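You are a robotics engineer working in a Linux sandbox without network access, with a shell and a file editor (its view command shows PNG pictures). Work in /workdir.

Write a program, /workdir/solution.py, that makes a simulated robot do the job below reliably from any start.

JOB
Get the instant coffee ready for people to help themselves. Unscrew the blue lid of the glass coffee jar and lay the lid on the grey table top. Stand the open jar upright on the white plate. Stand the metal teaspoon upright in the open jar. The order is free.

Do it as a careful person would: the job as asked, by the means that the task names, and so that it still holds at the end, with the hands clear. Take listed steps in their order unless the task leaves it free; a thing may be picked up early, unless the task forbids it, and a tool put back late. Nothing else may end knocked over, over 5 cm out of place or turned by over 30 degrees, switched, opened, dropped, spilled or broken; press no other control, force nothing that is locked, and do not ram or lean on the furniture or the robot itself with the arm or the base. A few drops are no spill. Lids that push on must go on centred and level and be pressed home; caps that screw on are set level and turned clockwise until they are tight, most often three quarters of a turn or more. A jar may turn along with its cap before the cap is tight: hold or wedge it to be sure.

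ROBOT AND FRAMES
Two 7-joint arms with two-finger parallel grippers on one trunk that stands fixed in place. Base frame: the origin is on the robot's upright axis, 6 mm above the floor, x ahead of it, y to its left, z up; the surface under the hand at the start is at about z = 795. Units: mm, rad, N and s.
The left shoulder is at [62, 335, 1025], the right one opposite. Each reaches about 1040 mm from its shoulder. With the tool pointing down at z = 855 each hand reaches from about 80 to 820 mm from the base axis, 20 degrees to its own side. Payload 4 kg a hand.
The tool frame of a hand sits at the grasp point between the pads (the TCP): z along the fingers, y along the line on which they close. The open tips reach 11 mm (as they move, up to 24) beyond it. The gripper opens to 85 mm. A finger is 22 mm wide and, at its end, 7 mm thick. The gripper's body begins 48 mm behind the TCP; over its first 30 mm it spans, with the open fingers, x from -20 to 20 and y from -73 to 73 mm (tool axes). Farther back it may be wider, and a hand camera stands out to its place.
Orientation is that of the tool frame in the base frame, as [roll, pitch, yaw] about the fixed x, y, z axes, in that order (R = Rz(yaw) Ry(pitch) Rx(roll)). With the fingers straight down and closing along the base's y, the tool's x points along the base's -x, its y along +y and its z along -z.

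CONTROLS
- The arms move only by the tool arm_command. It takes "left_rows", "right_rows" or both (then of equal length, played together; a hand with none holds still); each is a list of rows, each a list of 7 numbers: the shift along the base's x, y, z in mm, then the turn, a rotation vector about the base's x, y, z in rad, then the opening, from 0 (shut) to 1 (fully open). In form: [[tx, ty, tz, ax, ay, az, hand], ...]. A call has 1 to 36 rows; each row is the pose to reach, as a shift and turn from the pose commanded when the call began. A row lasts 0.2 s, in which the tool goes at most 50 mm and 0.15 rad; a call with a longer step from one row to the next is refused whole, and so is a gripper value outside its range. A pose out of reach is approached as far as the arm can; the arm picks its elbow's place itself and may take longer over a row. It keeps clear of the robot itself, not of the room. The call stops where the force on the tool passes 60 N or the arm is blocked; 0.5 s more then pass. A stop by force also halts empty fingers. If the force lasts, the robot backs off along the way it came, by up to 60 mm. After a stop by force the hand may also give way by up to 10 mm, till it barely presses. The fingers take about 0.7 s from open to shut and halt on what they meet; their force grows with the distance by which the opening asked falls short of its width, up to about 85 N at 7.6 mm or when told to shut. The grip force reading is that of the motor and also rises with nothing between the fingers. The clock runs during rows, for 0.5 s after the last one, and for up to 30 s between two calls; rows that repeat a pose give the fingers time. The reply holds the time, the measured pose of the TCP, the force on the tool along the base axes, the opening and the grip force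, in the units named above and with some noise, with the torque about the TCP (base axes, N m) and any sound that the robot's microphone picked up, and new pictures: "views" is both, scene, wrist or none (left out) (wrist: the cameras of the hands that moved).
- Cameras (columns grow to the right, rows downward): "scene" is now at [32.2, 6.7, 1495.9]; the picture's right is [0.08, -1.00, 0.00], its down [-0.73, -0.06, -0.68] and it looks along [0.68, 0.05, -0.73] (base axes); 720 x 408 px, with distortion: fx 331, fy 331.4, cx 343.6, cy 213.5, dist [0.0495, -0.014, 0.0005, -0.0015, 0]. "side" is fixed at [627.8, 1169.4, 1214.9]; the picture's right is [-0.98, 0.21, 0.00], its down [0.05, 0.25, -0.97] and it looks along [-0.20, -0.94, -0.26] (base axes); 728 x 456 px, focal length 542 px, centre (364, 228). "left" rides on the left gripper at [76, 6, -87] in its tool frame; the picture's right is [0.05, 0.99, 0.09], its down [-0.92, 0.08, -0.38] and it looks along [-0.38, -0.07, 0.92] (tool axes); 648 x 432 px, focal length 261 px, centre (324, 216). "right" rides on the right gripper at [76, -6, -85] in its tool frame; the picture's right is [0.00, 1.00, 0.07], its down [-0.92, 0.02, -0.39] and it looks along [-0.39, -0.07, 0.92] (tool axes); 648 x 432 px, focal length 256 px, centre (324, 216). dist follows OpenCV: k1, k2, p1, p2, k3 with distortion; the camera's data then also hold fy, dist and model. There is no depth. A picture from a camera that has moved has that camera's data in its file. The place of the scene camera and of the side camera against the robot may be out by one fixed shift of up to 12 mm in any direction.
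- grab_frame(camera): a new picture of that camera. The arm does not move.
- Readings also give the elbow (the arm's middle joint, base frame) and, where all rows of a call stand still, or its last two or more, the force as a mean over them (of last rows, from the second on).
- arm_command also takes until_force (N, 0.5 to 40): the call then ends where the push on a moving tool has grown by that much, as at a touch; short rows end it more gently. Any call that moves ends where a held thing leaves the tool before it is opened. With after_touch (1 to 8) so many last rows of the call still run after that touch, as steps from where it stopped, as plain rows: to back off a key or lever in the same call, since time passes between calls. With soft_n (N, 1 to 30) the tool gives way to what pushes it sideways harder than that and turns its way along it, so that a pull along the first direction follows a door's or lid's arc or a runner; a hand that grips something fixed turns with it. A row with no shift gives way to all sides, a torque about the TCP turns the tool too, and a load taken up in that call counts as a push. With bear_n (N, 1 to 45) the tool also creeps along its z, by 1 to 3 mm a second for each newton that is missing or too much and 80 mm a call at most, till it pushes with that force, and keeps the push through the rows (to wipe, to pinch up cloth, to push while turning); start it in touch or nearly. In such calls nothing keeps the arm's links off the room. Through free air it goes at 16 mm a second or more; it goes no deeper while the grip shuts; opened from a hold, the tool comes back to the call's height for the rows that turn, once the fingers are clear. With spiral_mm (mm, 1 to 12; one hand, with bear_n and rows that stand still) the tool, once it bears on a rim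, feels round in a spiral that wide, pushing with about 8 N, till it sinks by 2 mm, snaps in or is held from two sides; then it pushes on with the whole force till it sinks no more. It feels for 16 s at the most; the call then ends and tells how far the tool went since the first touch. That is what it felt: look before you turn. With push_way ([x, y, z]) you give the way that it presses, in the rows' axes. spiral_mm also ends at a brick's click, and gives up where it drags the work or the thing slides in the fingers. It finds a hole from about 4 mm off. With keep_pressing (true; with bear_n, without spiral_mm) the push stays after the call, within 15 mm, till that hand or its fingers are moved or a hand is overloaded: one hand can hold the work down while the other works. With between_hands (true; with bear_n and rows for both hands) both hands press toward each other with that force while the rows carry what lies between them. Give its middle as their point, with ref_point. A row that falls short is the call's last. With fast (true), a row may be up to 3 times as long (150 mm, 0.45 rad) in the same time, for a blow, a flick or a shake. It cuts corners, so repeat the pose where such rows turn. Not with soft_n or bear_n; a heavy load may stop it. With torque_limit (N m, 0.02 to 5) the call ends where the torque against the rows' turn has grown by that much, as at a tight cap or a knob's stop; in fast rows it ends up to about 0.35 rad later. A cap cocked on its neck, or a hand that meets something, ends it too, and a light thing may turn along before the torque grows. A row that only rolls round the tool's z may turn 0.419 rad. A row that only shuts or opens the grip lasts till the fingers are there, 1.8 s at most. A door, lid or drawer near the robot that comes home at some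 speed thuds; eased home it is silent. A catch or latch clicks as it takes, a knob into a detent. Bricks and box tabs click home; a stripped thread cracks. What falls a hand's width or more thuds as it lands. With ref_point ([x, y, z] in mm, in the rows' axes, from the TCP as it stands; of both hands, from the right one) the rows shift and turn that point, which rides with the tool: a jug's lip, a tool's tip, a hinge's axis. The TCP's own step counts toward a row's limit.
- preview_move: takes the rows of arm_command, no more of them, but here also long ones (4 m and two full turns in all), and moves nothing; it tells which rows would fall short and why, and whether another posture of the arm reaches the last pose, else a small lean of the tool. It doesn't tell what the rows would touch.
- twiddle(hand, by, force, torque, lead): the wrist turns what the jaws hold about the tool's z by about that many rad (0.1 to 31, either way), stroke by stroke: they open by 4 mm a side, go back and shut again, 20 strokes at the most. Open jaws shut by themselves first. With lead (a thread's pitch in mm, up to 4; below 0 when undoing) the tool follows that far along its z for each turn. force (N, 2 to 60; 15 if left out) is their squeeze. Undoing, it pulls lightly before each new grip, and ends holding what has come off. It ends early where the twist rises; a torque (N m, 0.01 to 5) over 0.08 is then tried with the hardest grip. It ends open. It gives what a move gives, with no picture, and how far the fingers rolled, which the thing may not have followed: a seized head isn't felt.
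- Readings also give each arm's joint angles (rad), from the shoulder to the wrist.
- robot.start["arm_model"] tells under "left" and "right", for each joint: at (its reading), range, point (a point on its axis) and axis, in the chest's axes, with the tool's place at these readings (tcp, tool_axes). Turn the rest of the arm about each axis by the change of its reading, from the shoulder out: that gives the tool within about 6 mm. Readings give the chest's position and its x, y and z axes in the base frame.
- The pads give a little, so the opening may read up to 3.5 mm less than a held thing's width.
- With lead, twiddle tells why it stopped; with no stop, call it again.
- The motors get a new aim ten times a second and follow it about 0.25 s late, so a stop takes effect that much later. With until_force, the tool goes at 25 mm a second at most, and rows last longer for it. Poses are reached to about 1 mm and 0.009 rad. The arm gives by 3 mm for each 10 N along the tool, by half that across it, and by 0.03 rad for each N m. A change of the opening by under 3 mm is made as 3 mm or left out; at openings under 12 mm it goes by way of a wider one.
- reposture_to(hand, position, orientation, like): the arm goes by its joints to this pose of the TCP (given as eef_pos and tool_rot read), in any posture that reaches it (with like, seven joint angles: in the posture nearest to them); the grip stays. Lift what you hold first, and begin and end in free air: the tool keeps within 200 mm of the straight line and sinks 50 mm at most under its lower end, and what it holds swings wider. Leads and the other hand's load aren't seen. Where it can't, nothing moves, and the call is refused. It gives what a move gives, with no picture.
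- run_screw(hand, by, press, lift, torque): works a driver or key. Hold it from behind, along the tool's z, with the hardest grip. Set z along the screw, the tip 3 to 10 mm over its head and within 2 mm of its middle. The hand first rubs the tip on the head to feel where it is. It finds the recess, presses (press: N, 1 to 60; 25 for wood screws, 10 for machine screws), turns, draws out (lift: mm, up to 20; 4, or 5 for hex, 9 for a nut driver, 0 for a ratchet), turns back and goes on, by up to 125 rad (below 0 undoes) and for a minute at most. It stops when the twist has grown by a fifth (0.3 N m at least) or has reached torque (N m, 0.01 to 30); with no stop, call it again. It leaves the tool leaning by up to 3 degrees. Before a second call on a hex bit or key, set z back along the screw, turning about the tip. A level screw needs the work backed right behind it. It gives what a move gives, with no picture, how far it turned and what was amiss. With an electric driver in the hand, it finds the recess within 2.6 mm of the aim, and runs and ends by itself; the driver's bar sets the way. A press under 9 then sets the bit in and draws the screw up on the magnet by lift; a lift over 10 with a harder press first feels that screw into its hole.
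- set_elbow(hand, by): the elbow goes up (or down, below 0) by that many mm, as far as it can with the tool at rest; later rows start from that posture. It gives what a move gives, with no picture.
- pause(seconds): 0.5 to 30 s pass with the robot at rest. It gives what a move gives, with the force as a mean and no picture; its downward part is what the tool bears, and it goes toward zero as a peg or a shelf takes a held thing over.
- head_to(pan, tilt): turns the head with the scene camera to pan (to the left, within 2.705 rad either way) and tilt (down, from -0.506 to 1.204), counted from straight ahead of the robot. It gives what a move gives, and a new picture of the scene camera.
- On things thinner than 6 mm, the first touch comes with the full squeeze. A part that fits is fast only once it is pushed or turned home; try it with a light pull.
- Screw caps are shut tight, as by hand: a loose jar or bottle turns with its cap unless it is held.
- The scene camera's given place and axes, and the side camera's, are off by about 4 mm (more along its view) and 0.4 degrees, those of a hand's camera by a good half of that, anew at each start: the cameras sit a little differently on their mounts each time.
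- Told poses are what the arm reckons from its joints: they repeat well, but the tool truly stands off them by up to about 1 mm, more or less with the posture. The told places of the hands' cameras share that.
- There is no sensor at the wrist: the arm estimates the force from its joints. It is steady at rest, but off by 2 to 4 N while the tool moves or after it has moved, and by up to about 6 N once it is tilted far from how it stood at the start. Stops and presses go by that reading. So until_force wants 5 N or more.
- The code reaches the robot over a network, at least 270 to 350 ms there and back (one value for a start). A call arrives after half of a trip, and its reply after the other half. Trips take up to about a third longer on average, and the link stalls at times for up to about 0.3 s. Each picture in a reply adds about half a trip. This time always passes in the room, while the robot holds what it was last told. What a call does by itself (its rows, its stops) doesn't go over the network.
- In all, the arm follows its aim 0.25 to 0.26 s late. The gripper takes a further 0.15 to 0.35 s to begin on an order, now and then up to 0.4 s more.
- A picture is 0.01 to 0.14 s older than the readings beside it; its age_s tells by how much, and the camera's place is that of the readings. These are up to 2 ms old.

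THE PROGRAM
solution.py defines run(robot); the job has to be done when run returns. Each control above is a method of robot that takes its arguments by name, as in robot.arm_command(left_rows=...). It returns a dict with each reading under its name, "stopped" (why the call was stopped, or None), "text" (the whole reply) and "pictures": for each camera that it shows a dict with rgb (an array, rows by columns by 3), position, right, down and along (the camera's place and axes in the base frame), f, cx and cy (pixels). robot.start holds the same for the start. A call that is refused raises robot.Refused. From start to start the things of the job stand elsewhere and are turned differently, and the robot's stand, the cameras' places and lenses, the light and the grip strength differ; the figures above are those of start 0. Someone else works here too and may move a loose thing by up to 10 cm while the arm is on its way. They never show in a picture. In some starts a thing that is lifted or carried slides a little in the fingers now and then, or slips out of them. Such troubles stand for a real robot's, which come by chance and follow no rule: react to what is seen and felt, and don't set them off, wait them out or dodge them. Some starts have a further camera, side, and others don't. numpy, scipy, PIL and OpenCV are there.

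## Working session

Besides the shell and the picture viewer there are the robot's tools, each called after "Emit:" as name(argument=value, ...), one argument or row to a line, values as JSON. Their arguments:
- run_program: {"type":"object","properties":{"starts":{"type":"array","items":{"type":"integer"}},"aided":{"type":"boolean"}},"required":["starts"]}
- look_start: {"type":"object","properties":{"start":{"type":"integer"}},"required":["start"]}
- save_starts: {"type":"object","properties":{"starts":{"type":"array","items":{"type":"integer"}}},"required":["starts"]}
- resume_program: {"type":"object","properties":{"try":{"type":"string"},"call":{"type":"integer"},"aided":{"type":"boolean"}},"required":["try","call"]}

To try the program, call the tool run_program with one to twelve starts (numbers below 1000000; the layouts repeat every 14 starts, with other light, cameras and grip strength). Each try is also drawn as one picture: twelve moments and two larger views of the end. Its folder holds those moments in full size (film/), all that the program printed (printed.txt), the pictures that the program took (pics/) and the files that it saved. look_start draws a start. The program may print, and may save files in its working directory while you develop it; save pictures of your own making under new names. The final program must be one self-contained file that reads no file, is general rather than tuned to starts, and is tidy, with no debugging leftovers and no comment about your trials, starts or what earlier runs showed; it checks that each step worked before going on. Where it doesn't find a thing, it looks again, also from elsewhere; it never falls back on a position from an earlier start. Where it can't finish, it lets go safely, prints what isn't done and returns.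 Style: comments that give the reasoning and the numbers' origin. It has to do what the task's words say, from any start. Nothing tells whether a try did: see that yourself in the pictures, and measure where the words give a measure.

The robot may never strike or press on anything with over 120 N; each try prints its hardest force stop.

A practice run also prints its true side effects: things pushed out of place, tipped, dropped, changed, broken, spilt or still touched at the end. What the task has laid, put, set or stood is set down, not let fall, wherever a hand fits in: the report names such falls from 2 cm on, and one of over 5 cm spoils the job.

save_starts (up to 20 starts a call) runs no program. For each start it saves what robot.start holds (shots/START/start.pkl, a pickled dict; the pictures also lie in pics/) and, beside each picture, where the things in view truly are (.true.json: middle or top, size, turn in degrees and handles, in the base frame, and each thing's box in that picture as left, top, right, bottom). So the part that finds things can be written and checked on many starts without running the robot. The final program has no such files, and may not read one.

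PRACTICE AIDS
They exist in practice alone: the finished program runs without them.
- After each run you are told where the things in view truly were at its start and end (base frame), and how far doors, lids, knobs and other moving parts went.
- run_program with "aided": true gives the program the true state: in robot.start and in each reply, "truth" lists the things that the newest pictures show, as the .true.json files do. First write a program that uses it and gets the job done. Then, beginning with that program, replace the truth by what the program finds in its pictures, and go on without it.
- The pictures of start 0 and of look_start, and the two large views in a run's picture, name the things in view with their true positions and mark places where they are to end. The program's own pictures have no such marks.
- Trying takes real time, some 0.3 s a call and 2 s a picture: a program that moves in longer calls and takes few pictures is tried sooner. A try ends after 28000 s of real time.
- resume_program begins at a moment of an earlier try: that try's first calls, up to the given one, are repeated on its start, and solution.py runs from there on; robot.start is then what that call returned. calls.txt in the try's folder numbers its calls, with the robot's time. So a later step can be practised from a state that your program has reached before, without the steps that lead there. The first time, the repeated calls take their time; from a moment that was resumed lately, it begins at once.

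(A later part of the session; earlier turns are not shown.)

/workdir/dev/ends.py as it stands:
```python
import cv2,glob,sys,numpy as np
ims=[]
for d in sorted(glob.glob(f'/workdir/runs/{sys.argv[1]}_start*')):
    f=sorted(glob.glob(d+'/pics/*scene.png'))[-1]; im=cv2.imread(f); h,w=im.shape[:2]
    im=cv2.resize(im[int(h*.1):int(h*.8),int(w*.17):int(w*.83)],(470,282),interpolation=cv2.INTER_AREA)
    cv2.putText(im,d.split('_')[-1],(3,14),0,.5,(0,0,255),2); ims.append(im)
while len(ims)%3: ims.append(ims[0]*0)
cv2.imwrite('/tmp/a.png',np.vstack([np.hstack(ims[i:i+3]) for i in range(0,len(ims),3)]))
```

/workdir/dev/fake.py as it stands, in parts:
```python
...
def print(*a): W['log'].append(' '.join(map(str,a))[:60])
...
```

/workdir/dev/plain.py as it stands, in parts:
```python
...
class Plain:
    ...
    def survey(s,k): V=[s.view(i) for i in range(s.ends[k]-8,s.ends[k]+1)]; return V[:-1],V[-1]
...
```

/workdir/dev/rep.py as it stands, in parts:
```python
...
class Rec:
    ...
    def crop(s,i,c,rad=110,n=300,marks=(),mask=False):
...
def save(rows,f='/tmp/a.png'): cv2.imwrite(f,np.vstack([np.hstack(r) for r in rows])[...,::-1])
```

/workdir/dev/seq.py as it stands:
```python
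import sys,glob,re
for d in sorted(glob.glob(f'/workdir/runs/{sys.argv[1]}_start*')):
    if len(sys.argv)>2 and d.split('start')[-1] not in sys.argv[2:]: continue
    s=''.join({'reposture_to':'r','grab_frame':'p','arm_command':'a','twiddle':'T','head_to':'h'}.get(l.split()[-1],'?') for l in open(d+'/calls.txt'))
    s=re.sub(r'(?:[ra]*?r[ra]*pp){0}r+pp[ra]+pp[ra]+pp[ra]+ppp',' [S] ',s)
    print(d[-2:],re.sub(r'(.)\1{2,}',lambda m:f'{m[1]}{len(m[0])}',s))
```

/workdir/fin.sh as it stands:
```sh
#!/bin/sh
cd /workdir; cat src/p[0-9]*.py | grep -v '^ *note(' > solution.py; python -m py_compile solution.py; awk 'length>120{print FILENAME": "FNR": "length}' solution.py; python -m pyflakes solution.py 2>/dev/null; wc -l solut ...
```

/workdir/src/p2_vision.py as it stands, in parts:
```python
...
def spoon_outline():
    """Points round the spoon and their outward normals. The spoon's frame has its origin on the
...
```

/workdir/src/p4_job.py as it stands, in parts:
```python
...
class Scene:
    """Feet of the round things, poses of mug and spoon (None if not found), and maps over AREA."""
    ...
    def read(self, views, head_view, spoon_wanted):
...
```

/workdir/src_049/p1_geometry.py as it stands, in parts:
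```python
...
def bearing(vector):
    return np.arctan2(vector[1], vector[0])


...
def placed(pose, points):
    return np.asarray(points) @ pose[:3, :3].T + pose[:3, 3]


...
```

View /tmp/b.png

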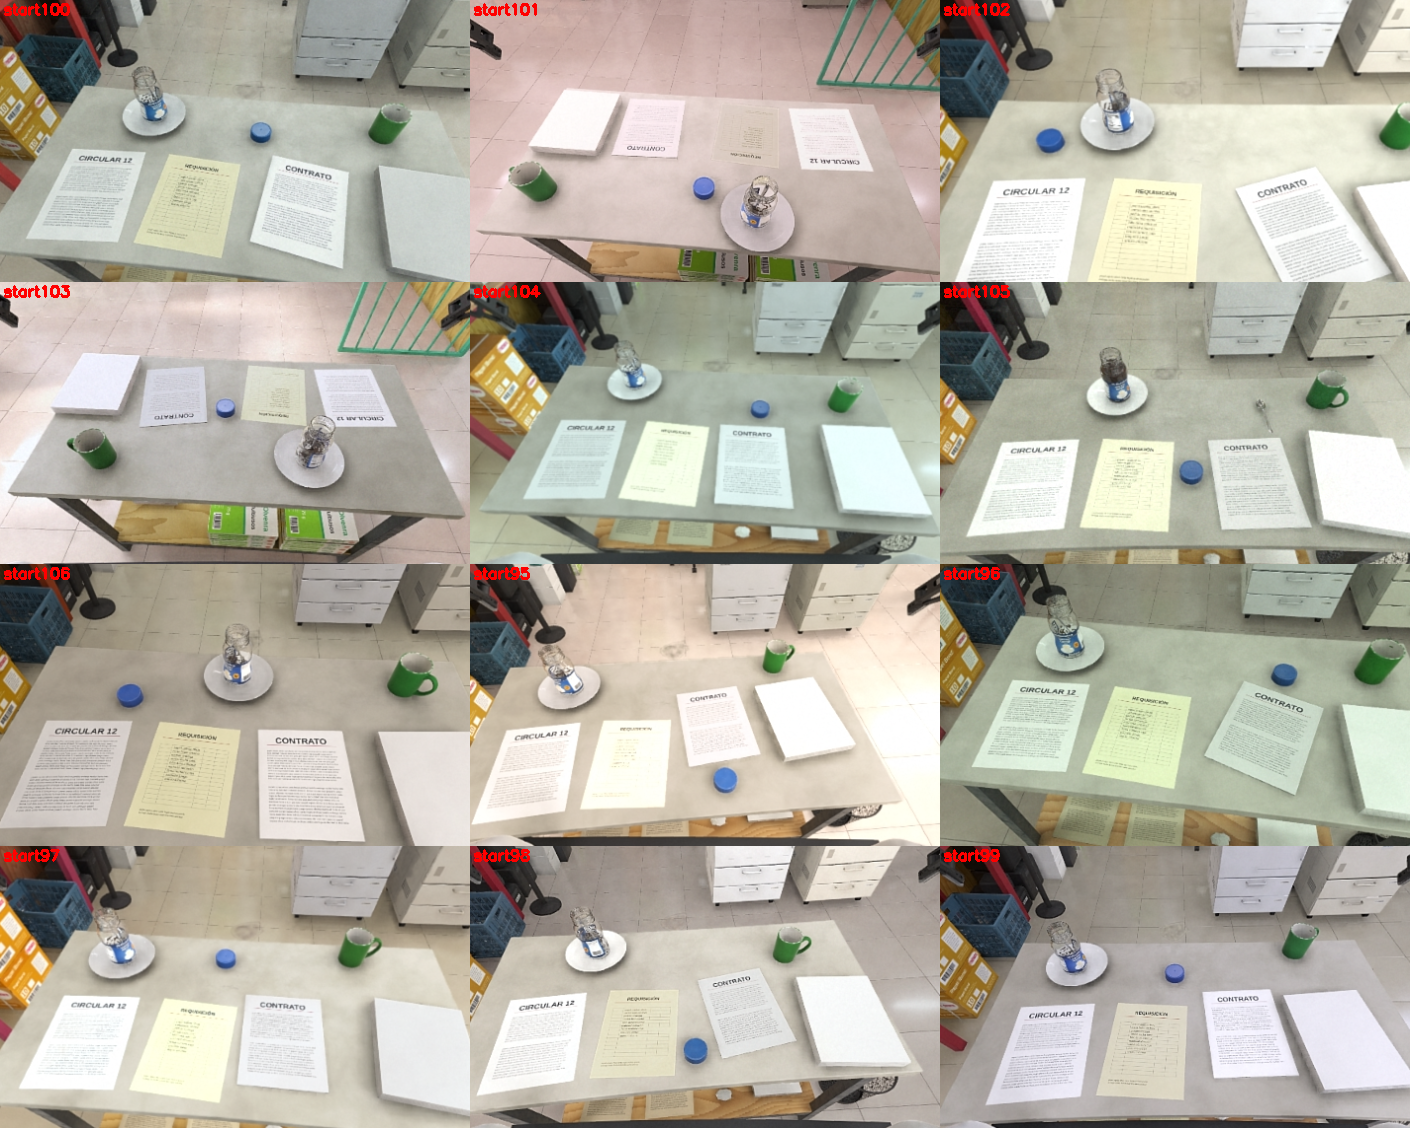

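View /tmp/a.png

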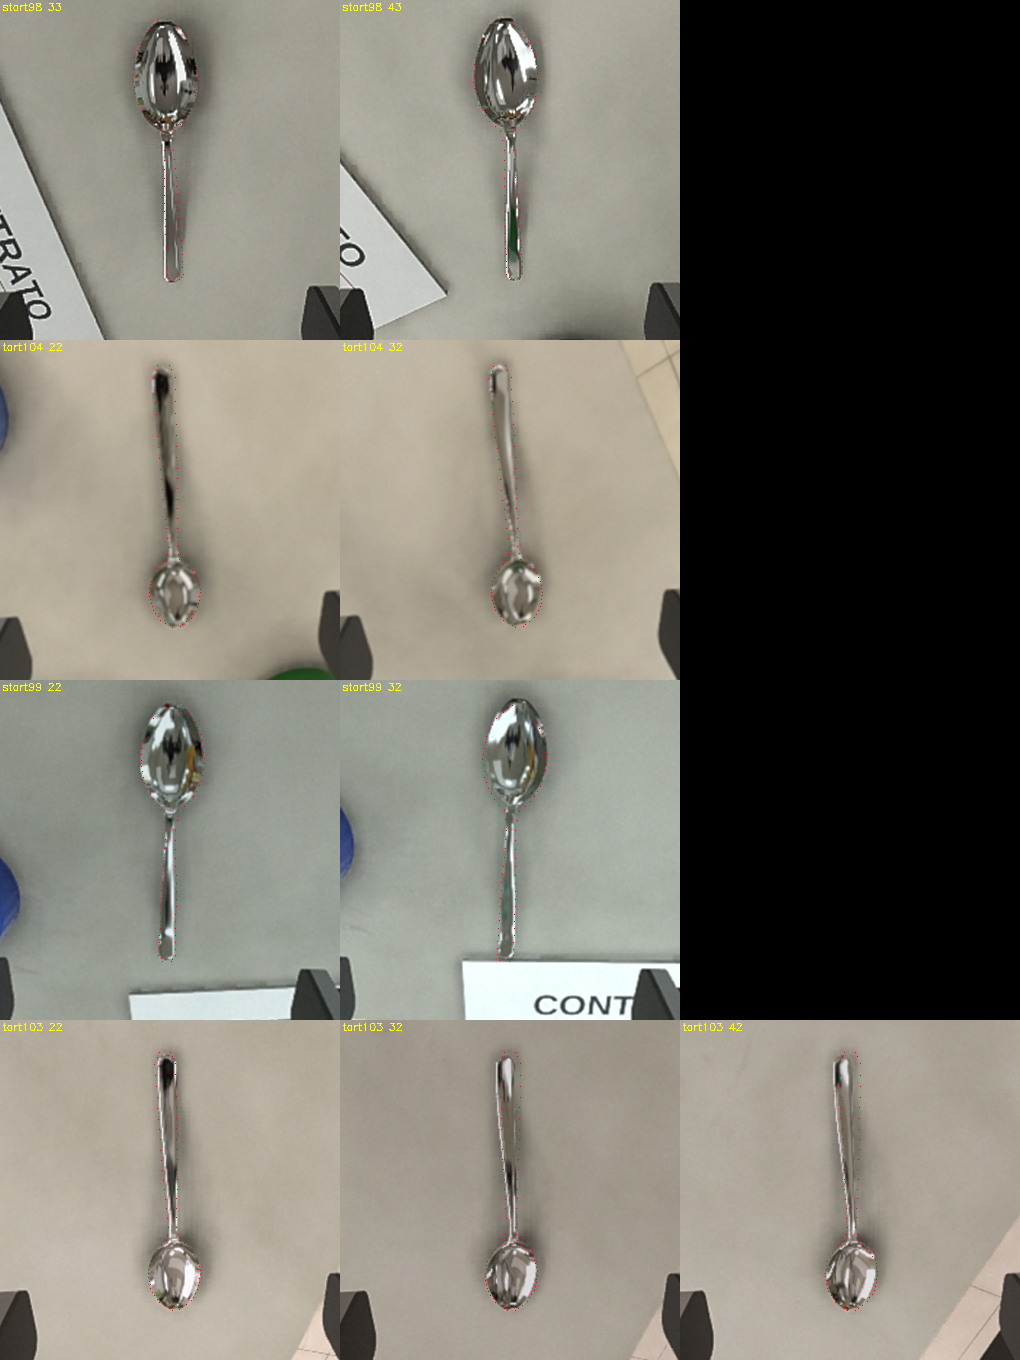

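```bash
cd /workdir && ./fin.sh && cp solution.py dev/final_051.py && cp -r src src_051 && diff dev/final_049.py solution.py
```

```text
1788 solution.py
342c342,343
<     """The height at which the print on the papers coincides in the pictures."""
---
>     """The height at which the print on the papers coincides in the pictures. The thick pad of paper
>     can draw it up by 20 mm."""
521c522
< def find_table_top(views, head_view, table, known_point):
---
> def find_table_top(views, head_view, table, rough_middle):
524,525c525,526
<     strength = np.abs(field)
<     # The floor's joints can coincide in two views, so an edge counts only as much as every view
---
>     in_all = np.abs(field)
>     # The floor's joints can coincide in two views, so an edge counts mainly as much as every view
530,532c531,533
<         strength = np.minimum(strength, np.where(field.real > 0, along, across))
<     edge = strength > 0.1
<     places, directions = AREA[edge], (strength * field / np.abs(field))[edge]
---
>         in_all = np.minimum(in_all, np.where(field.real > 0, along, across))
>     edge = np.abs(field) > 0.1
>     places, directions = AREA[edge], (field * (0.3 + (in_all > 0.1) * in_all / np.abs(field)))[edge]
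540,541c541,545
<         pairs = (np.roll(lines, width // 8) + np.roll(lines, -width // 8))
<         pairs *= np.abs(offsets - known_point @ heading(angle)) < width / 2
---
>         # The top may be as grey as the floor. By their roots, two faint sides outweigh one sheet's edge.
>         roots = np.sqrt(np.maximum(lines, 0))
>         halves = width // 8 + np.arange(-3, 4)  # the cameras' errors change the width seen by up to 24 mm
>         pairs = np.max([np.roll(roots, half) + np.roll(roots, -half) for half in halves], 0) ** 2
>         pairs *= np.abs(offsets - rough_middle @ heading(angle)) < TABLE_DEPTH / 2
942,943c946,947
<     def read(self, views, head_view, spoon_wanted):
<         if self.table is None or self.poor_surveys and not self.begun:
---
>     def measure_table(self, views, head_view):
>         if not self.begun:  # once the jar has been gripped, the height is proven
945,948c949,957
<             self.inside = find_table_top(views, head_view, self.table, STANDS[-1][0] * heading(0))
<             lid = find_lid(views, self.inside > 10, [self.table + LID_SEAT])
<             if lid is not None:  # the lid on the jar is nearer to the cameras and tells the height twice as well
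<                 self.table = (self.table + 2 * (lid[2] - LID_SEAT)) / 3
---
>             for _ in range(2):  # the lid on the jar tells the height better; each fit may correct it by 12 mm
>                 lid = find_lid(views, np.ones(AREA.shape[:2], bool), [self.table + LID_SEAT])
>                 if lid is not None:
>                     self.table = lid[2] - LID_SEAT
>         self.inside = find_table_top(views, head_view, self.table, STANDS[-1][0] * heading(0))
> 
>     def read(self, views, head_view, spoon_wanted):
>         if self.table is None or self.poor_surveys:  # a wrong height or outline would hide things for good
>             self.measure_table(views, head_view)
```

Emit:
run_program(
  starts=[105,107,108,109,110,111,112,113,114,115,116,117],
)

```text
start 105: the program ran to its end; ended at 366 s after 132 calls; force stops 0; side effects: none; picture: runs/053_start105/film.png
truly, at the start (base frame, mm): coffee jar middle [638.0, -32.0, 882.0], turned -80.0 degrees; sorting table top top [543.0, -26.0, 800.0], turned -89.0 degrees; side plate middle [746.0, 177.0, 810.0], turned 36.0 degrees; teaspoon middle [661.0, -301.0, 807.0], turned 8.0 degrees; requisition form middle [421.0, 102.0, 800.0], its own corners [[288.0, 217.0, 800.0], [276.0, 2.0, 800.0], [555.0, -13.0, 800.0], [566.0, 203.0, 800.0]], 100% lying open; lid middle [638.0, -32.0, 954.0], turned -39.0 degrees; original contract middle [427.0, -230.0, 802.0], turned -87.0 degrees; blank paper block middle [426.0, -491.0, 815.0], turned -98.0 degrees
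truly, at the end (base frame, mm): coffee jar middle [748.0, 174.0, 888.0], turned -56.0 degrees; sorting table top top [543.0, -26.0, 800.0], turned -89.0 degrees; side plate middle [746.0, 177.0, 810.0], turned 36.0 degrees; teaspoon middle [759.0, 165.0, 893.0], turned -46.0 degrees; blank paper block middle [426.0, -491.0, 815.0], turned -98.0 degrees; circular middle [417.0, 372.0, 800.0], its own corners [[270.0, 470.0, 800.0], [285.0, 255.0, 800.0], [563.0, 274.0, 800.0], [548.0, 490.0, 800.0]], 100% lying open; mug middle [712.0, -493.0, 848.0], turned -148.0 degrees
Done: the lid lies on the table, and the jar stands on the plate with the spoon in it.

start 107: the program ran to its end; ended at 1316 s after 510 calls; force stops 0; side effects: none; picture: runs/053_start107/film.png
truly, at the start (base frame, mm): coffee jar middle [632.0, -65.0, 872.0], turned -165.0 degrees; sorting table top top [454.0, -9.0, 790.0], turned -91.0 degrees; side plate middle [646.0, 331.0, 800.0], turned -25.0 degrees; teaspoon middle [601.0, -222.0, 797.0], turned 165.0 degrees; requisition form middle [336.0, 123.0, 790.0], its own corners [[206.0, 242.0, 790.0], [188.0, 27.0, 790.0], [466.0, 4.0, 790.0], [484.0, 219.0, 790.0]], 100% lying open; lid middle [632.0, -65.0, 944.0], turned -85.0 degrees; circular middle [340.0, 393.0, 790.0], its own corners [[196.0, 496.0, 790.0], [204.0, 280.0, 790.0], [483.0, 290.0, 790.0], [475.0, 506.0, 790.0]], 100% lying open; original contract middle [405.0, -151.0, 792.0], turned -97.0 degrees
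truly, at the end (base frame, mm): coffee jar middle [643.0, 333.0, 878.0], turned -144.0 degrees; sorting table top top [454.0, -9.0, 790.0], turned -91.0 degrees; side plate middle [646.0, 331.0, 800.0], turned -25.0 degrees; teaspoon middle [641.0, 326.0, 880.0], turned -76.0 degrees; blank paper block middle [378.0, -471.0, 805.0], turned -89.0 degrees; mug middle [665.0, -424.0, 838.0], turned -136.0 degrees
Setback: stopped (right hand): the held thing left the tool; the commanded pose is now the measured one
Setback: stopped (right hand): the held thing left the tool; the commanded pose is now the measured one
Setback: stopped in row 5 (right hand): the held thing left the tool; the commanded pose is now the measured one
Setback: stopped in row 5 (right hand): the held thing left the tool; the commanded pose is now the measured one
Setback: the spoon is not where it was
Setback: the spoon is not where it was
Setback: the spoon is not where it was
Setback: the spoon is not where it was
Setback: the spoon was not picked up
Setback: the right hand fell short of its aim
Setback: stopped (left hand): the held thing left the tool; the commanded pose is now the measured one
Setback: the fingers missed the spoon
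Setback: the fingers missed the spoon
Setback: the fingers missed the spoon
Setback: the fingers missed the spoon
Setback: the spoon could not be passed on as it was held
Done: the lid lies on the table, and the jar stands on the plate with the spoon in it.

start 108: the program ran to its end; ended at 376 s after 137 calls; force stops 0; side effects: none; picture: runs/053_start108/film.png
truly, at the start (base frame, mm): coffee jar middle [724.0, -105.0, 881.0], turned 75.0 degrees; sorting table top top [621.0, -125.0, 800.0], turned -85.0 degrees; side plate middle [751.0, 166.0, 809.0], turned 43.0 degrees; teaspoon middle [849.0, -149.0, 807.0], turned -95.0 degrees; lid middle [724.0, -105.0, 953.0], turned 75.0 degrees; requisition form middle [490.0, -7.0, 800.0], its own corners [[348.0, 98.0, 800.0], [353.0, -118.0, 800.0], [632.0, -111.0, 800.0], [627.0, 104.0, 800.0]], 100% lying open; original contract middle [608.0, -311.0, 801.0], turned -90.0 degrees; circular middle [465.0, 262.0, 800.0], its own corners [[312.0, 349.0, 800.0], [343.0, 135.0, 800.0], [619.0, 175.0, 800.0], [588.0, 389.0, 800.0]], 100% lying open
truly, at the end (base frame, mm): coffee jar middle [751.0, 166.0, 887.0], turned 57.0 degrees; sorting table top top [621.0, -125.0, 800.0], turned -85.0 degrees; side plate middle [751.0, 166.0, 809.0], turned 43.0 degrees; teaspoon middle [751.0, 159.0, 893.0], turned -20.0 degrees; blank paper block middle [594.0, -572.0, 814.0], turned -94.0 degrees; lid middle [658.0, 319.0, 812.0], turned 40.0 degrees; original contract middle [608.0, -311.0, 801.0], turned -90.0 degrees; circular middle [465.0, 262.0, 800.0], its own corners [[312.0, 349.0, 800.0], [343.0, 135.0, 800.0], [619.0, 175.0, 800.0], [588.0, 389.0, 800.0]], 100% lying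 open
Done: the lid lies on the table, and the jar stands on the plate with the spoon in it.

start 109: the program ran to its end; ended at 485 s after 175 calls; force stops 0; side effects: none; picture: runs/053_start109/film.png
truly, at the start (base frame, mm): coffee jar middle [713.0, 47.0, 878.0], turned -147.0 degrees; sorting table top top [492.0, 92.0, 796.0], turned -85.0 degrees; side plate middle [627.0, 460.0, 806.0], turned -12.0 degrees; teaspoon middle [762.0, -126.0, 803.0], turned -53.0 degrees; requisition form middle [361.0, 210.0, 797.0], its own corners [[219.0, 315.0, 797.0], [224.0, 99.0, 797.0], [503.0, 106.0, 797.0], [497.0, 322.0, 797.0]], 100% lying open; original contract middle [494.0, -38.0, 798.0], turned -79.0 degrees; lid middle [713.0, 47.0, 950.0], turned -128.0 degrees; circular middle [335.0, 479.0, 797.0], its own corners [[182.0, 566.0, 797.0], [213.0, 352.0, 797.0], [489.0, 393.0, 797.0], [458.0, 606.0, 797.0]], 100% lying open; blank paper block middle [515.0, -310.0, 811.0], turned -78.0 degrees
truly, at the end (base frame, mm): coffee jar middle [630.0, 459.0, 884.0], turned -121.0 degrees; sorting table top top [492.0, 92.0, 796.0], turned -85.0 degrees; side plate middle [627.0, 460.0, 806.0], turned -12.0 degrees; teaspoon middle [635.0, 456.0, 887.0], turned -90.0 degrees; blank paper block middle [515.0, -310.0, 811.0], turned -78.0 degrees; circular middle [335.0, 479.0, 797.0], its own corners [[182.0, 566.0, 797.0], [213.0, 352.0, 797.0], [489.0, 393.0, 797.0], [458.0, 606.0, 797.0]], 100% lying open
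Setback: the fingers missed the spoon
Setback: the spoon is not where it was
Done: the lid lies on the table, and the jar stands on the plate with the spoon in it.

start 110: the program ran to its end; ended at 524 s after 193 calls; force stops 0; side effects: none; picture: runs/053_start110/film.png
truly, at the start (base frame, mm): coffee jar middle [724.0, -82.0, 877.0], turned -116.0 degrees; sorting table top top [610.0, -96.0, 796.0], turned -97.0 degrees; side plate middle [804.0, 267.0, 806.0], turned 74.0 degrees; teaspoon middle [770.0, -281.0, 803.0], turned 128.0 degrees; original contract middle [508.0, -266.0, 798.0], turned -118.0 degrees; lid middle [724.0, -82.0, 950.0], turned -72.0 degrees; requisition form middle [507.0, 47.0, 796.0], its own corners [[391.0, 180.0, 796.0], [349.0, -32.0, 796.0], [623.0, -85.0, 796.0], [665.0, 127.0, 796.0]], 100% lying open
truly, at the end (base frame, mm): coffee jar middle [805.0, 268.0, 883.0], turned -90.0 degrees; sorting table top top [610.0, -96.0, 796.0], turned -97.0 degrees; side plate middle [804.0, 267.0, 806.0], turned 74.0 degrees; teaspoon middle [814.0, 261.0, 885.0], turned -19.0 degrees; blank paper block middle [418.0, -545.0, 811.0], turned -98.0 degrees; circular middle [540.0, 315.0, 796.0], its own corners [[408.0, 433.0, 796.0], [393.0, 217.0, 796.0], [672.0, 198.0, 796.0], [687.0, 413.0, 796.0]], 100% lying open; original contract middle [508.0, -266.0, 798.0], turned -118.0 degrees; mug middle [713.0, -593.0, 843.0], turned -46.0 degrees
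Setback: the jar is not where it was
Setback: the fingers missed the spoon
Done: the lid lies on the table, and the jar stands on the plate with the spoon in it.

start 111: the program ran to its end; ended at 388 s after 137 calls; force stops 0; side effects: none; picture: runs/053_start111/film.png
truly, at the start (base frame, mm): coffee jar middle [684.0, -80.0, 883.0], turned -60.0 degrees; sorting table top top [513.0, 0.0, 801.0], turned -94.0 degrees; side plate middle [717.0, 375.0, 811.0], turned 169.0 degrees; teaspoon middle [603.0, -205.0, 808.0], turned 82.0 degrees; requisition form middle [404.0, 139.0, 802.0], its own corners [[282.0, 266.0, 802.0], [250.0, 53.0, 802.0], [526.0, 12.0, 802.0], [558.0, 225.0, 802.0]], 100% lying open; lid middle [684.0, -80.0, 955.0], turned -46.0 degrees; original contract middle [422.0, -108.0, 803.0], turned -95.0 degrees; blank paper block middle [380.0, -446.0, 816.0], turned -101.0 degrees
truly, at the end (base frame, mm): coffee jar middle [715.0, 373.0, 889.0], turned -35.0 degrees; sorting table top top [513.0, 0.0, 801.0], turned -94.0 degrees; side plate middle [717.0, 374.0, 811.0], turned 169.0 degrees; teaspoon middle [707.0, 370.0, 898.0], turned -35.0 degrees; blank paper block middle [380.0, -446.0, 816.0], turned -101.0 degrees; circular middle [425.0, 408.0, 802.0], its own corners [[288.0, 520.0, 802.0], [283.0, 304.0, 802.0], [562.0, 297.0, 802.0], [567.0, 512.0, 802.0]], 100% lying open; mug middle [717.0, -366.0, 849.0], turned -90.0 degrees
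Done: the lid lies on the table, and the jar stands on the plate with the spoon in it.

start 112: the program ran to its end; ended at 381 s after 140 calls; force stops 0; side effects: none; picture: runs/053_start112/film.png
truly, at the start (base frame, mm): coffee jar middle [738.0, 64.0, 876.0], turned -178.0 degrees; sorting table top top [524.0, 60.0, 795.0], turned -85.0 degrees; side plate middle [694.0, 361.0, 804.0], turned 163.0 degrees; teaspoon middle [661.0, -61.0, 802.0], turned 92.0 degrees; requisition form middle [394.0, 180.0, 795.0], its own corners [[253.0, 287.0, 795.0], [255.0, 71.0, 795.0], [534.0, 74.0, 795.0], [532.0, 290.0, 795.0]], 100% lying open; original contract middle [461.0, -126.0, 796.0], turned -76.0 degrees
truly, at the end (base frame, mm): coffee jar middle [689.0, 360.0, 882.0], turned -168.0 degrees; sorting table top top [524.0, 60.0, 795.0], turned -85.0 degrees; side plate middle [694.0, 361.0, 804.0], turned 163.0 degrees; teaspoon middle [681.0, 352.0, 887.0], turned -19.0 degrees; blank paper block middle [422.0, -409.0, 809.0], turned -89.0 degrees; circular middle [372.0, 449.0, 795.0], its own corners [[220.0, 538.0, 795.0], [248.0, 324.0, 795.0], [525.0, 361.0, 795.0], [496.0, 575.0, 795.0]], 100% lying open; mug middle [681.0, -306.0, 842.0], turned -92.0 degrees
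Done: the lid lies on the table, and the jar stands on the plate with the spoon in it.

start 113: the program ran to its end; ended at 386 s after 138 calls; force stops 0; side effects: none; picture: runs/053_start113/film.png
truly, at the start (base frame, mm): coffee jar middle [573.0, 147.0, 885.0], turned -58.0 degrees; sorting table top top [462.0, -41.0, 803.0], turned -89.0 degrees; side plate middle [636.0, 339.0, 813.0], turned 102.0 degrees; teaspoon middle [623.0, -104.0, 810.0], turned -3.0 degrees; lid middle [572.0, 147.0, 957.0], turned -58.0 degrees; original contract middle [393.0, -192.0, 805.0], turned -87.0 degrees; requisition form middle [340.0, 88.0, 803.0], its own corners [[207.0, 203.0, 803.0], [195.0, -12.0, 804.0], [473.0, -28.0, 803.0], [486.0, 187.0, 803.0]], 100% lying open; circular middle [337.0, 358.0, 803.0], its own corners [[191.0, 456.0, 803.0], [205.0, 241.0, 803.0], [483.0, 259.0, 803.0], [470.0, 474.0, 803.0]], 100% lying open
truly, at the end (base frame, mm): coffee jar middle [640.0, 341.0, 891.0], turned -40.0 degrees; sorting table top top [462.0, -41.0, 803.0], turned -89.0 degrees; side plate middle [636.0, 339.0, 813.0], turned 102.0 degrees; teaspoon middle [640.0, 334.0, 893.0], turned -87.0 degrees; blank paper block middle [366.0, -436.0, 818.0], turned -84.0 degrees; mug middle [715.0, -423.0, 851.0], turned -64.0 degrees; circular middle [337.0, 358.0, 803.0], its own corners [[191.0, 456.0, 803.0], [205.0, 241.0, 803.0], [483.0, 259.0, 803.0], [470.0, 474.0, 803.0]], 100% lying open
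Done: the lid lies on the table, and the jar stands on the plate with the spoon in it.

start 114: the program ran to its end; ended at 392 s after 136 calls; force stops 0; side effects: none; picture: runs/053_start114/film.png
truly, at the start (base frame, mm): coffee jar middle [643.0, 52.0, 889.0], turned -67.0 degrees; sorting table top top [502.0, -31.0, 808.0], turned -96.0 degrees; side plate middle [709.0, 257.0, 818.0], turned 179.0 degrees; teaspoon middle [728.0, -281.0, 815.0], turned 107.0 degrees; original contract middle [384.0, -181.0, 810.0], turned -106.0 degrees; lid middle [643.0, 52.0, 961.0], turned -67.0 degrees; requisition form middle [397.0, 111.0, 808.0], its own corners [[279.0, 242.0, 808.0], [241.0, 30.0, 808.0], [515.0, -20.0, 808.0], [554.0, 193.0, 808.0]], 100% lying open; blank paper block middle [335.0, -474.0, 823.0], turned -101.0 degrees
truly, at the end (base frame, mm): coffee jar middle [710.0, 255.0, 896.0], turned -50.0 degrees; sorting table top top [502.0, -31.0, 808.0], turned -96.0 degrees; side plate middle [708.0, 257.0, 818.0], turned 179.0 degrees; teaspoon middle [710.0, 251.0, 899.0], turned -99.0 degrees; mug middle [643.0, -465.0, 855.0], turned -37.0 degrees; circular middle [426.0, 380.0, 808.0], its own corners [[293.0, 495.0, 808.0], [281.0, 280.0, 808.0], [559.0, 264.0, 808.0], [571.0, 480.0, 808.0]], 100% lying open; blank paper block middle [335.0, -474.0, 823.0], turned -101.0 degrees
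Done: the lid lies on the table, and the jar stands on the plate with the spoon in it.

start 115: the program ran to its end; ended at 360 s after 134 calls; force stops 0; side effects: none; picture: runs/053_start115/film.png
truly, at the start (base frame, mm): coffee jar middle [490.0, 115.0, 883.0], turned 179.0 degrees; sorting table top top [542.0, -1.0, 801.0], turned 85.0 degrees; side plate middle [325.0, -136.0, 811.0], turned -96.0 degrees; teaspoon middle [304.0, 31.0, 808.0], turned 53.0 degrees; lid middle [490.0, 115.0, 955.0], turned -124.0 degrees; mug middle [421.0, 503.0, 849.0], turned 65.0 degrees
truly, at the end (base frame, mm): coffee jar middle [328.0, -140.0, 889.0], turned -154.0 degrees; sorting table top top [542.0, -1.0, 801.0], turned 85.0 degrees; side plate middle [325.0, -136.0, 811.0], turned -96.0 degrees; teaspoon middle [324.0, -137.0, 891.0], turned 114.0 degrees; mug middle [421.0, 503.0, 849.0], turned 65.0 degrees; circular middle [627.0, -410.0, 801.0], its own corners [[763.0, -523.0, 801.0], [770.0, -307.0, 801.0], [491.0, -297.0, 801.0], [484.0, -513.0, 801.0]], 100% lying open; blank paper block middle [692.0, 455.0, 816.0], turned 85.0 degrees
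Done: the lid lies on the table, and the jar stands on the plate with the spoon in it.

start 116: the program ran to its end; ended at 353 s after 134 calls; force stops 0; side effects: none; picture: runs/053_start116/film.png
truly, at the start (base frame, mm): coffee jar middle [678.0, -154.0, 889.0], turned -7.0 degrees; sorting table top top [457.0, -55.0, 808.0], turned -91.0 degrees; side plate middle [663.0, 181.0, 818.0], turned -128.0 degrees; teaspoon middle [531.0, -125.0, 815.0], turned 70.0 degrees; requisition form middle [339.0, 77.0, 808.0], its own corners [[210.0, 197.0, 808.0], [191.0, -19.0, 808.0], [469.0, -43.0, 808.0], [488.0, 172.0, 808.0]], 100% lying open; lid middle [678.0, -154.0, 962.0], turned 10.0 degrees; original contract middle [354.0, -268.0, 810.0], turned -72.0 degrees
truly, at the end (base frame, mm): coffee jar middle [665.0, 184.0, 896.0], turned -2.0 degrees; sorting table top top [457.0, -55.0, 808.0], turned -91.0 degrees; side plate middle [663.0, 181.0, 818.0], turned -128.0 degrees; teaspoon middle [664.0, 183.0, 900.0], turned -79.0 degrees; mug middle [598.0, -566.0, 855.0], turned -135.0 degrees; lid middle [601.0, 348.0, 821.0], turned -36.0 degrees; blank paper block middle [318.0, -520.0, 823.0], turned -82.0 degrees; circular middle [344.0, 347.0, 808.0], its own corners [[201.0, 450.0, 808.0], [208.0, 234.0, 808.0], [487.0, 244.0, 808.0], [479.0, 460.0, 808.0]], 100% lying open; original contract middle [354.0, -268.0, 810.0], turned -72.0 degrees
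Done: the lid lies on the table, and the jar stands on the plate with the spoon in it.

start 117: the program ran to its end; ended at 375 s after 138 calls; force stops 0; side effects: none; picture: runs/053_start117/film.png
truly, at the start (base frame, mm): coffee jar middle [436.0, 226.0, 881.0], turned 20.0 degrees; sorting table top top [597.0, -17.0, 799.0], turned 87.0 degrees; side plate middle [430.0, -225.0, 809.0], turned 99.0 degrees; teaspoon middle [413.0, 70.0, 806.0], turned 104.0 degrees; lid middle [436.0, 226.0, 954.0], turned 108.0 degrees; mug middle [433.0, 394.0, 847.0], turned 81.0 degrees
truly, at the end (base frame, mm): coffee jar middle [428.0, -222.0, 887.0], turned 21.0 degrees; sorting table top top [597.0, -17.0, 799.0], turned 87.0 degrees; side plate middle [430.0, -225.0, 809.0], turned 99.0 degrees; teaspoon middle [428.0, -216.0, 889.0], turned 125.0 degrees; mug middle [433.0, 394.0, 847.0], turned 81.0 degrees; circular middle [697.0, -422.0, 800.0], its own corners [[837.0, -530.0, 799.0], [836.0, -314.0, 800.0], [557.0, -315.0, 799.0], [558.0, -531.0, 799.0]], 100% lying open
Done: the lid lies on the table, and the jar stands on the plate with the spoon in it.
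```

```bash
cd /workdir && python dev/seq.py 053 | head -4; python dev/ends.py 053 && cp /tmp/a.png /tmp/b.png; cat > /tmp/r.py <<'E'
exec(open('/workdir/dev/plain.py').read())
class R: 
    def holder(s,n): return None
row=[]
P=Plain('053_start107'); sc=Scene(R())
for k in range(len(P.ends)-1):
    V,H=P.survey(k); sc.read(V,H,True); sc.begun=True
    print(k,os.path.basename(P.F[P.ends[k]]),sc.lid,[(tuple(np.round(p[:2,3]).astype(int).tolist()),round(np.degrees(bearing(p[:,0])))) for p in sc.spoons],flush=True)
    if k:
        I=[i for i in P.close if P.ends[k]<i<P.ends[k+1]]
        i=I[0] if I else P.ends[k]-1
        row.append(P.crop(i,sc.spoon[:3,3],rad=130,n=340,marks=[(placed(sc.spoon,spoon_outline()[0]),(255,0,0))]))
row+=[np.zeros((340,340,3),np.uint8)]*(-len(row)%4)
save([row[i:i+4] for i in range(0,len(row),4)])
E
time python /tmp/r.py
```

```text
05 h [S] r3papaarpaaTa3ra7raarpa8 [S] rpa7rrara5r4ppaapa6rara [S] 
07 h [S] r3papaarpaaTa3ra7raarpa8 [S] rpa7rara [S] rpara6rara [S] rpara7ra [S] rpara7ra [S] rprrprprp [S] r3para6rara5rar3ara [S] r3pa8rra [S] r3pa8rra [S] r4para7rra [S] r4para7rra [S] r3para6rara5rra5ra [S] r3para6rara5r5ppaapa6rrara [S] 
08 h [S] r3papa5rpaaTa3ra7raarpa8 [S] rpa7r3ara5r6ppaapa6rara [S] 
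09 h [S] r3papa5rrpaaTa3ra7rraarrpa8 [S] rpara7ra [S] rprrpara6rara5r5ppaapa6rrara [S] 
0 026_scene.png [633.  -66.5 929.2] [((600, -224), 164), ((205, 359), 92), ((548, -154), -95), ((439, 410), -83)]
1 100_scene.png [ 588.2 -320.   789.5] [((601, -224), 165), ((205, 361), 92), ((440, 383), 87), ((547, -165), -89)]
2 134_scene.png [ 588.2 -320.   789. ] [((527, -36), -114), ((502, -128), 85), ((205, 358), 92), ((439, 410), -84)]
3 168_scene.png [ 588.2 -320.   789. ] [((518, -12), -110), ((502, -106), 88), ((205, 359), 92), ((450, -49), -9)]
4 201_scene.png [ 588.2 -320.   789. ] [((522, 7), -112), ((205, 356), 92), ((439, 411), -83), ((233, -484), 91)]
5 233_scene.png [ 588.2 -320.   788.5] [((569, 29), -101), ((205, 359), 93), ((439, 410), -83), ((232, -480), 91)]
6 264_scene.png [ 586.8 -320.   788.5] [((570, 32), -101), ((439, 413), -84), ((203, 437), 93)]
7 312_scene.png [ 586.8 -320.   789. ] [((258, 212), 29), ((439, 385), 87), ((204, 441), 91)]
8 345_scene.png [ 586.8 -320.   788.8] [((256, 212), 29), ((439, 412), -83), ((204, 442), 91)]
9 378_scene.png [ 586.8 -320.   789. ] [((258, 219), 37), ((440, 407), -82), ((203, 440), 92), ((205, 162), 72)]
10 413_scene.png [ 586.8 -320.   789. ] [((262, 212), 33), ((440, 408), -82), ((203, 440), 92)]
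11 448_scene.png [ 586.8 -320.   789. ] [((256, 219), 26), ((438, 412), -83), ((204, 441), 92)]
12 496_scene.png [ 586.8 -320.   789.2] [((554, 13), -101), ((548, -78), 92), ((439, 408), -83), ((203, 439), 92)]
real	2m42.045s
user	2m39.773s
sys	0m2.458s
```

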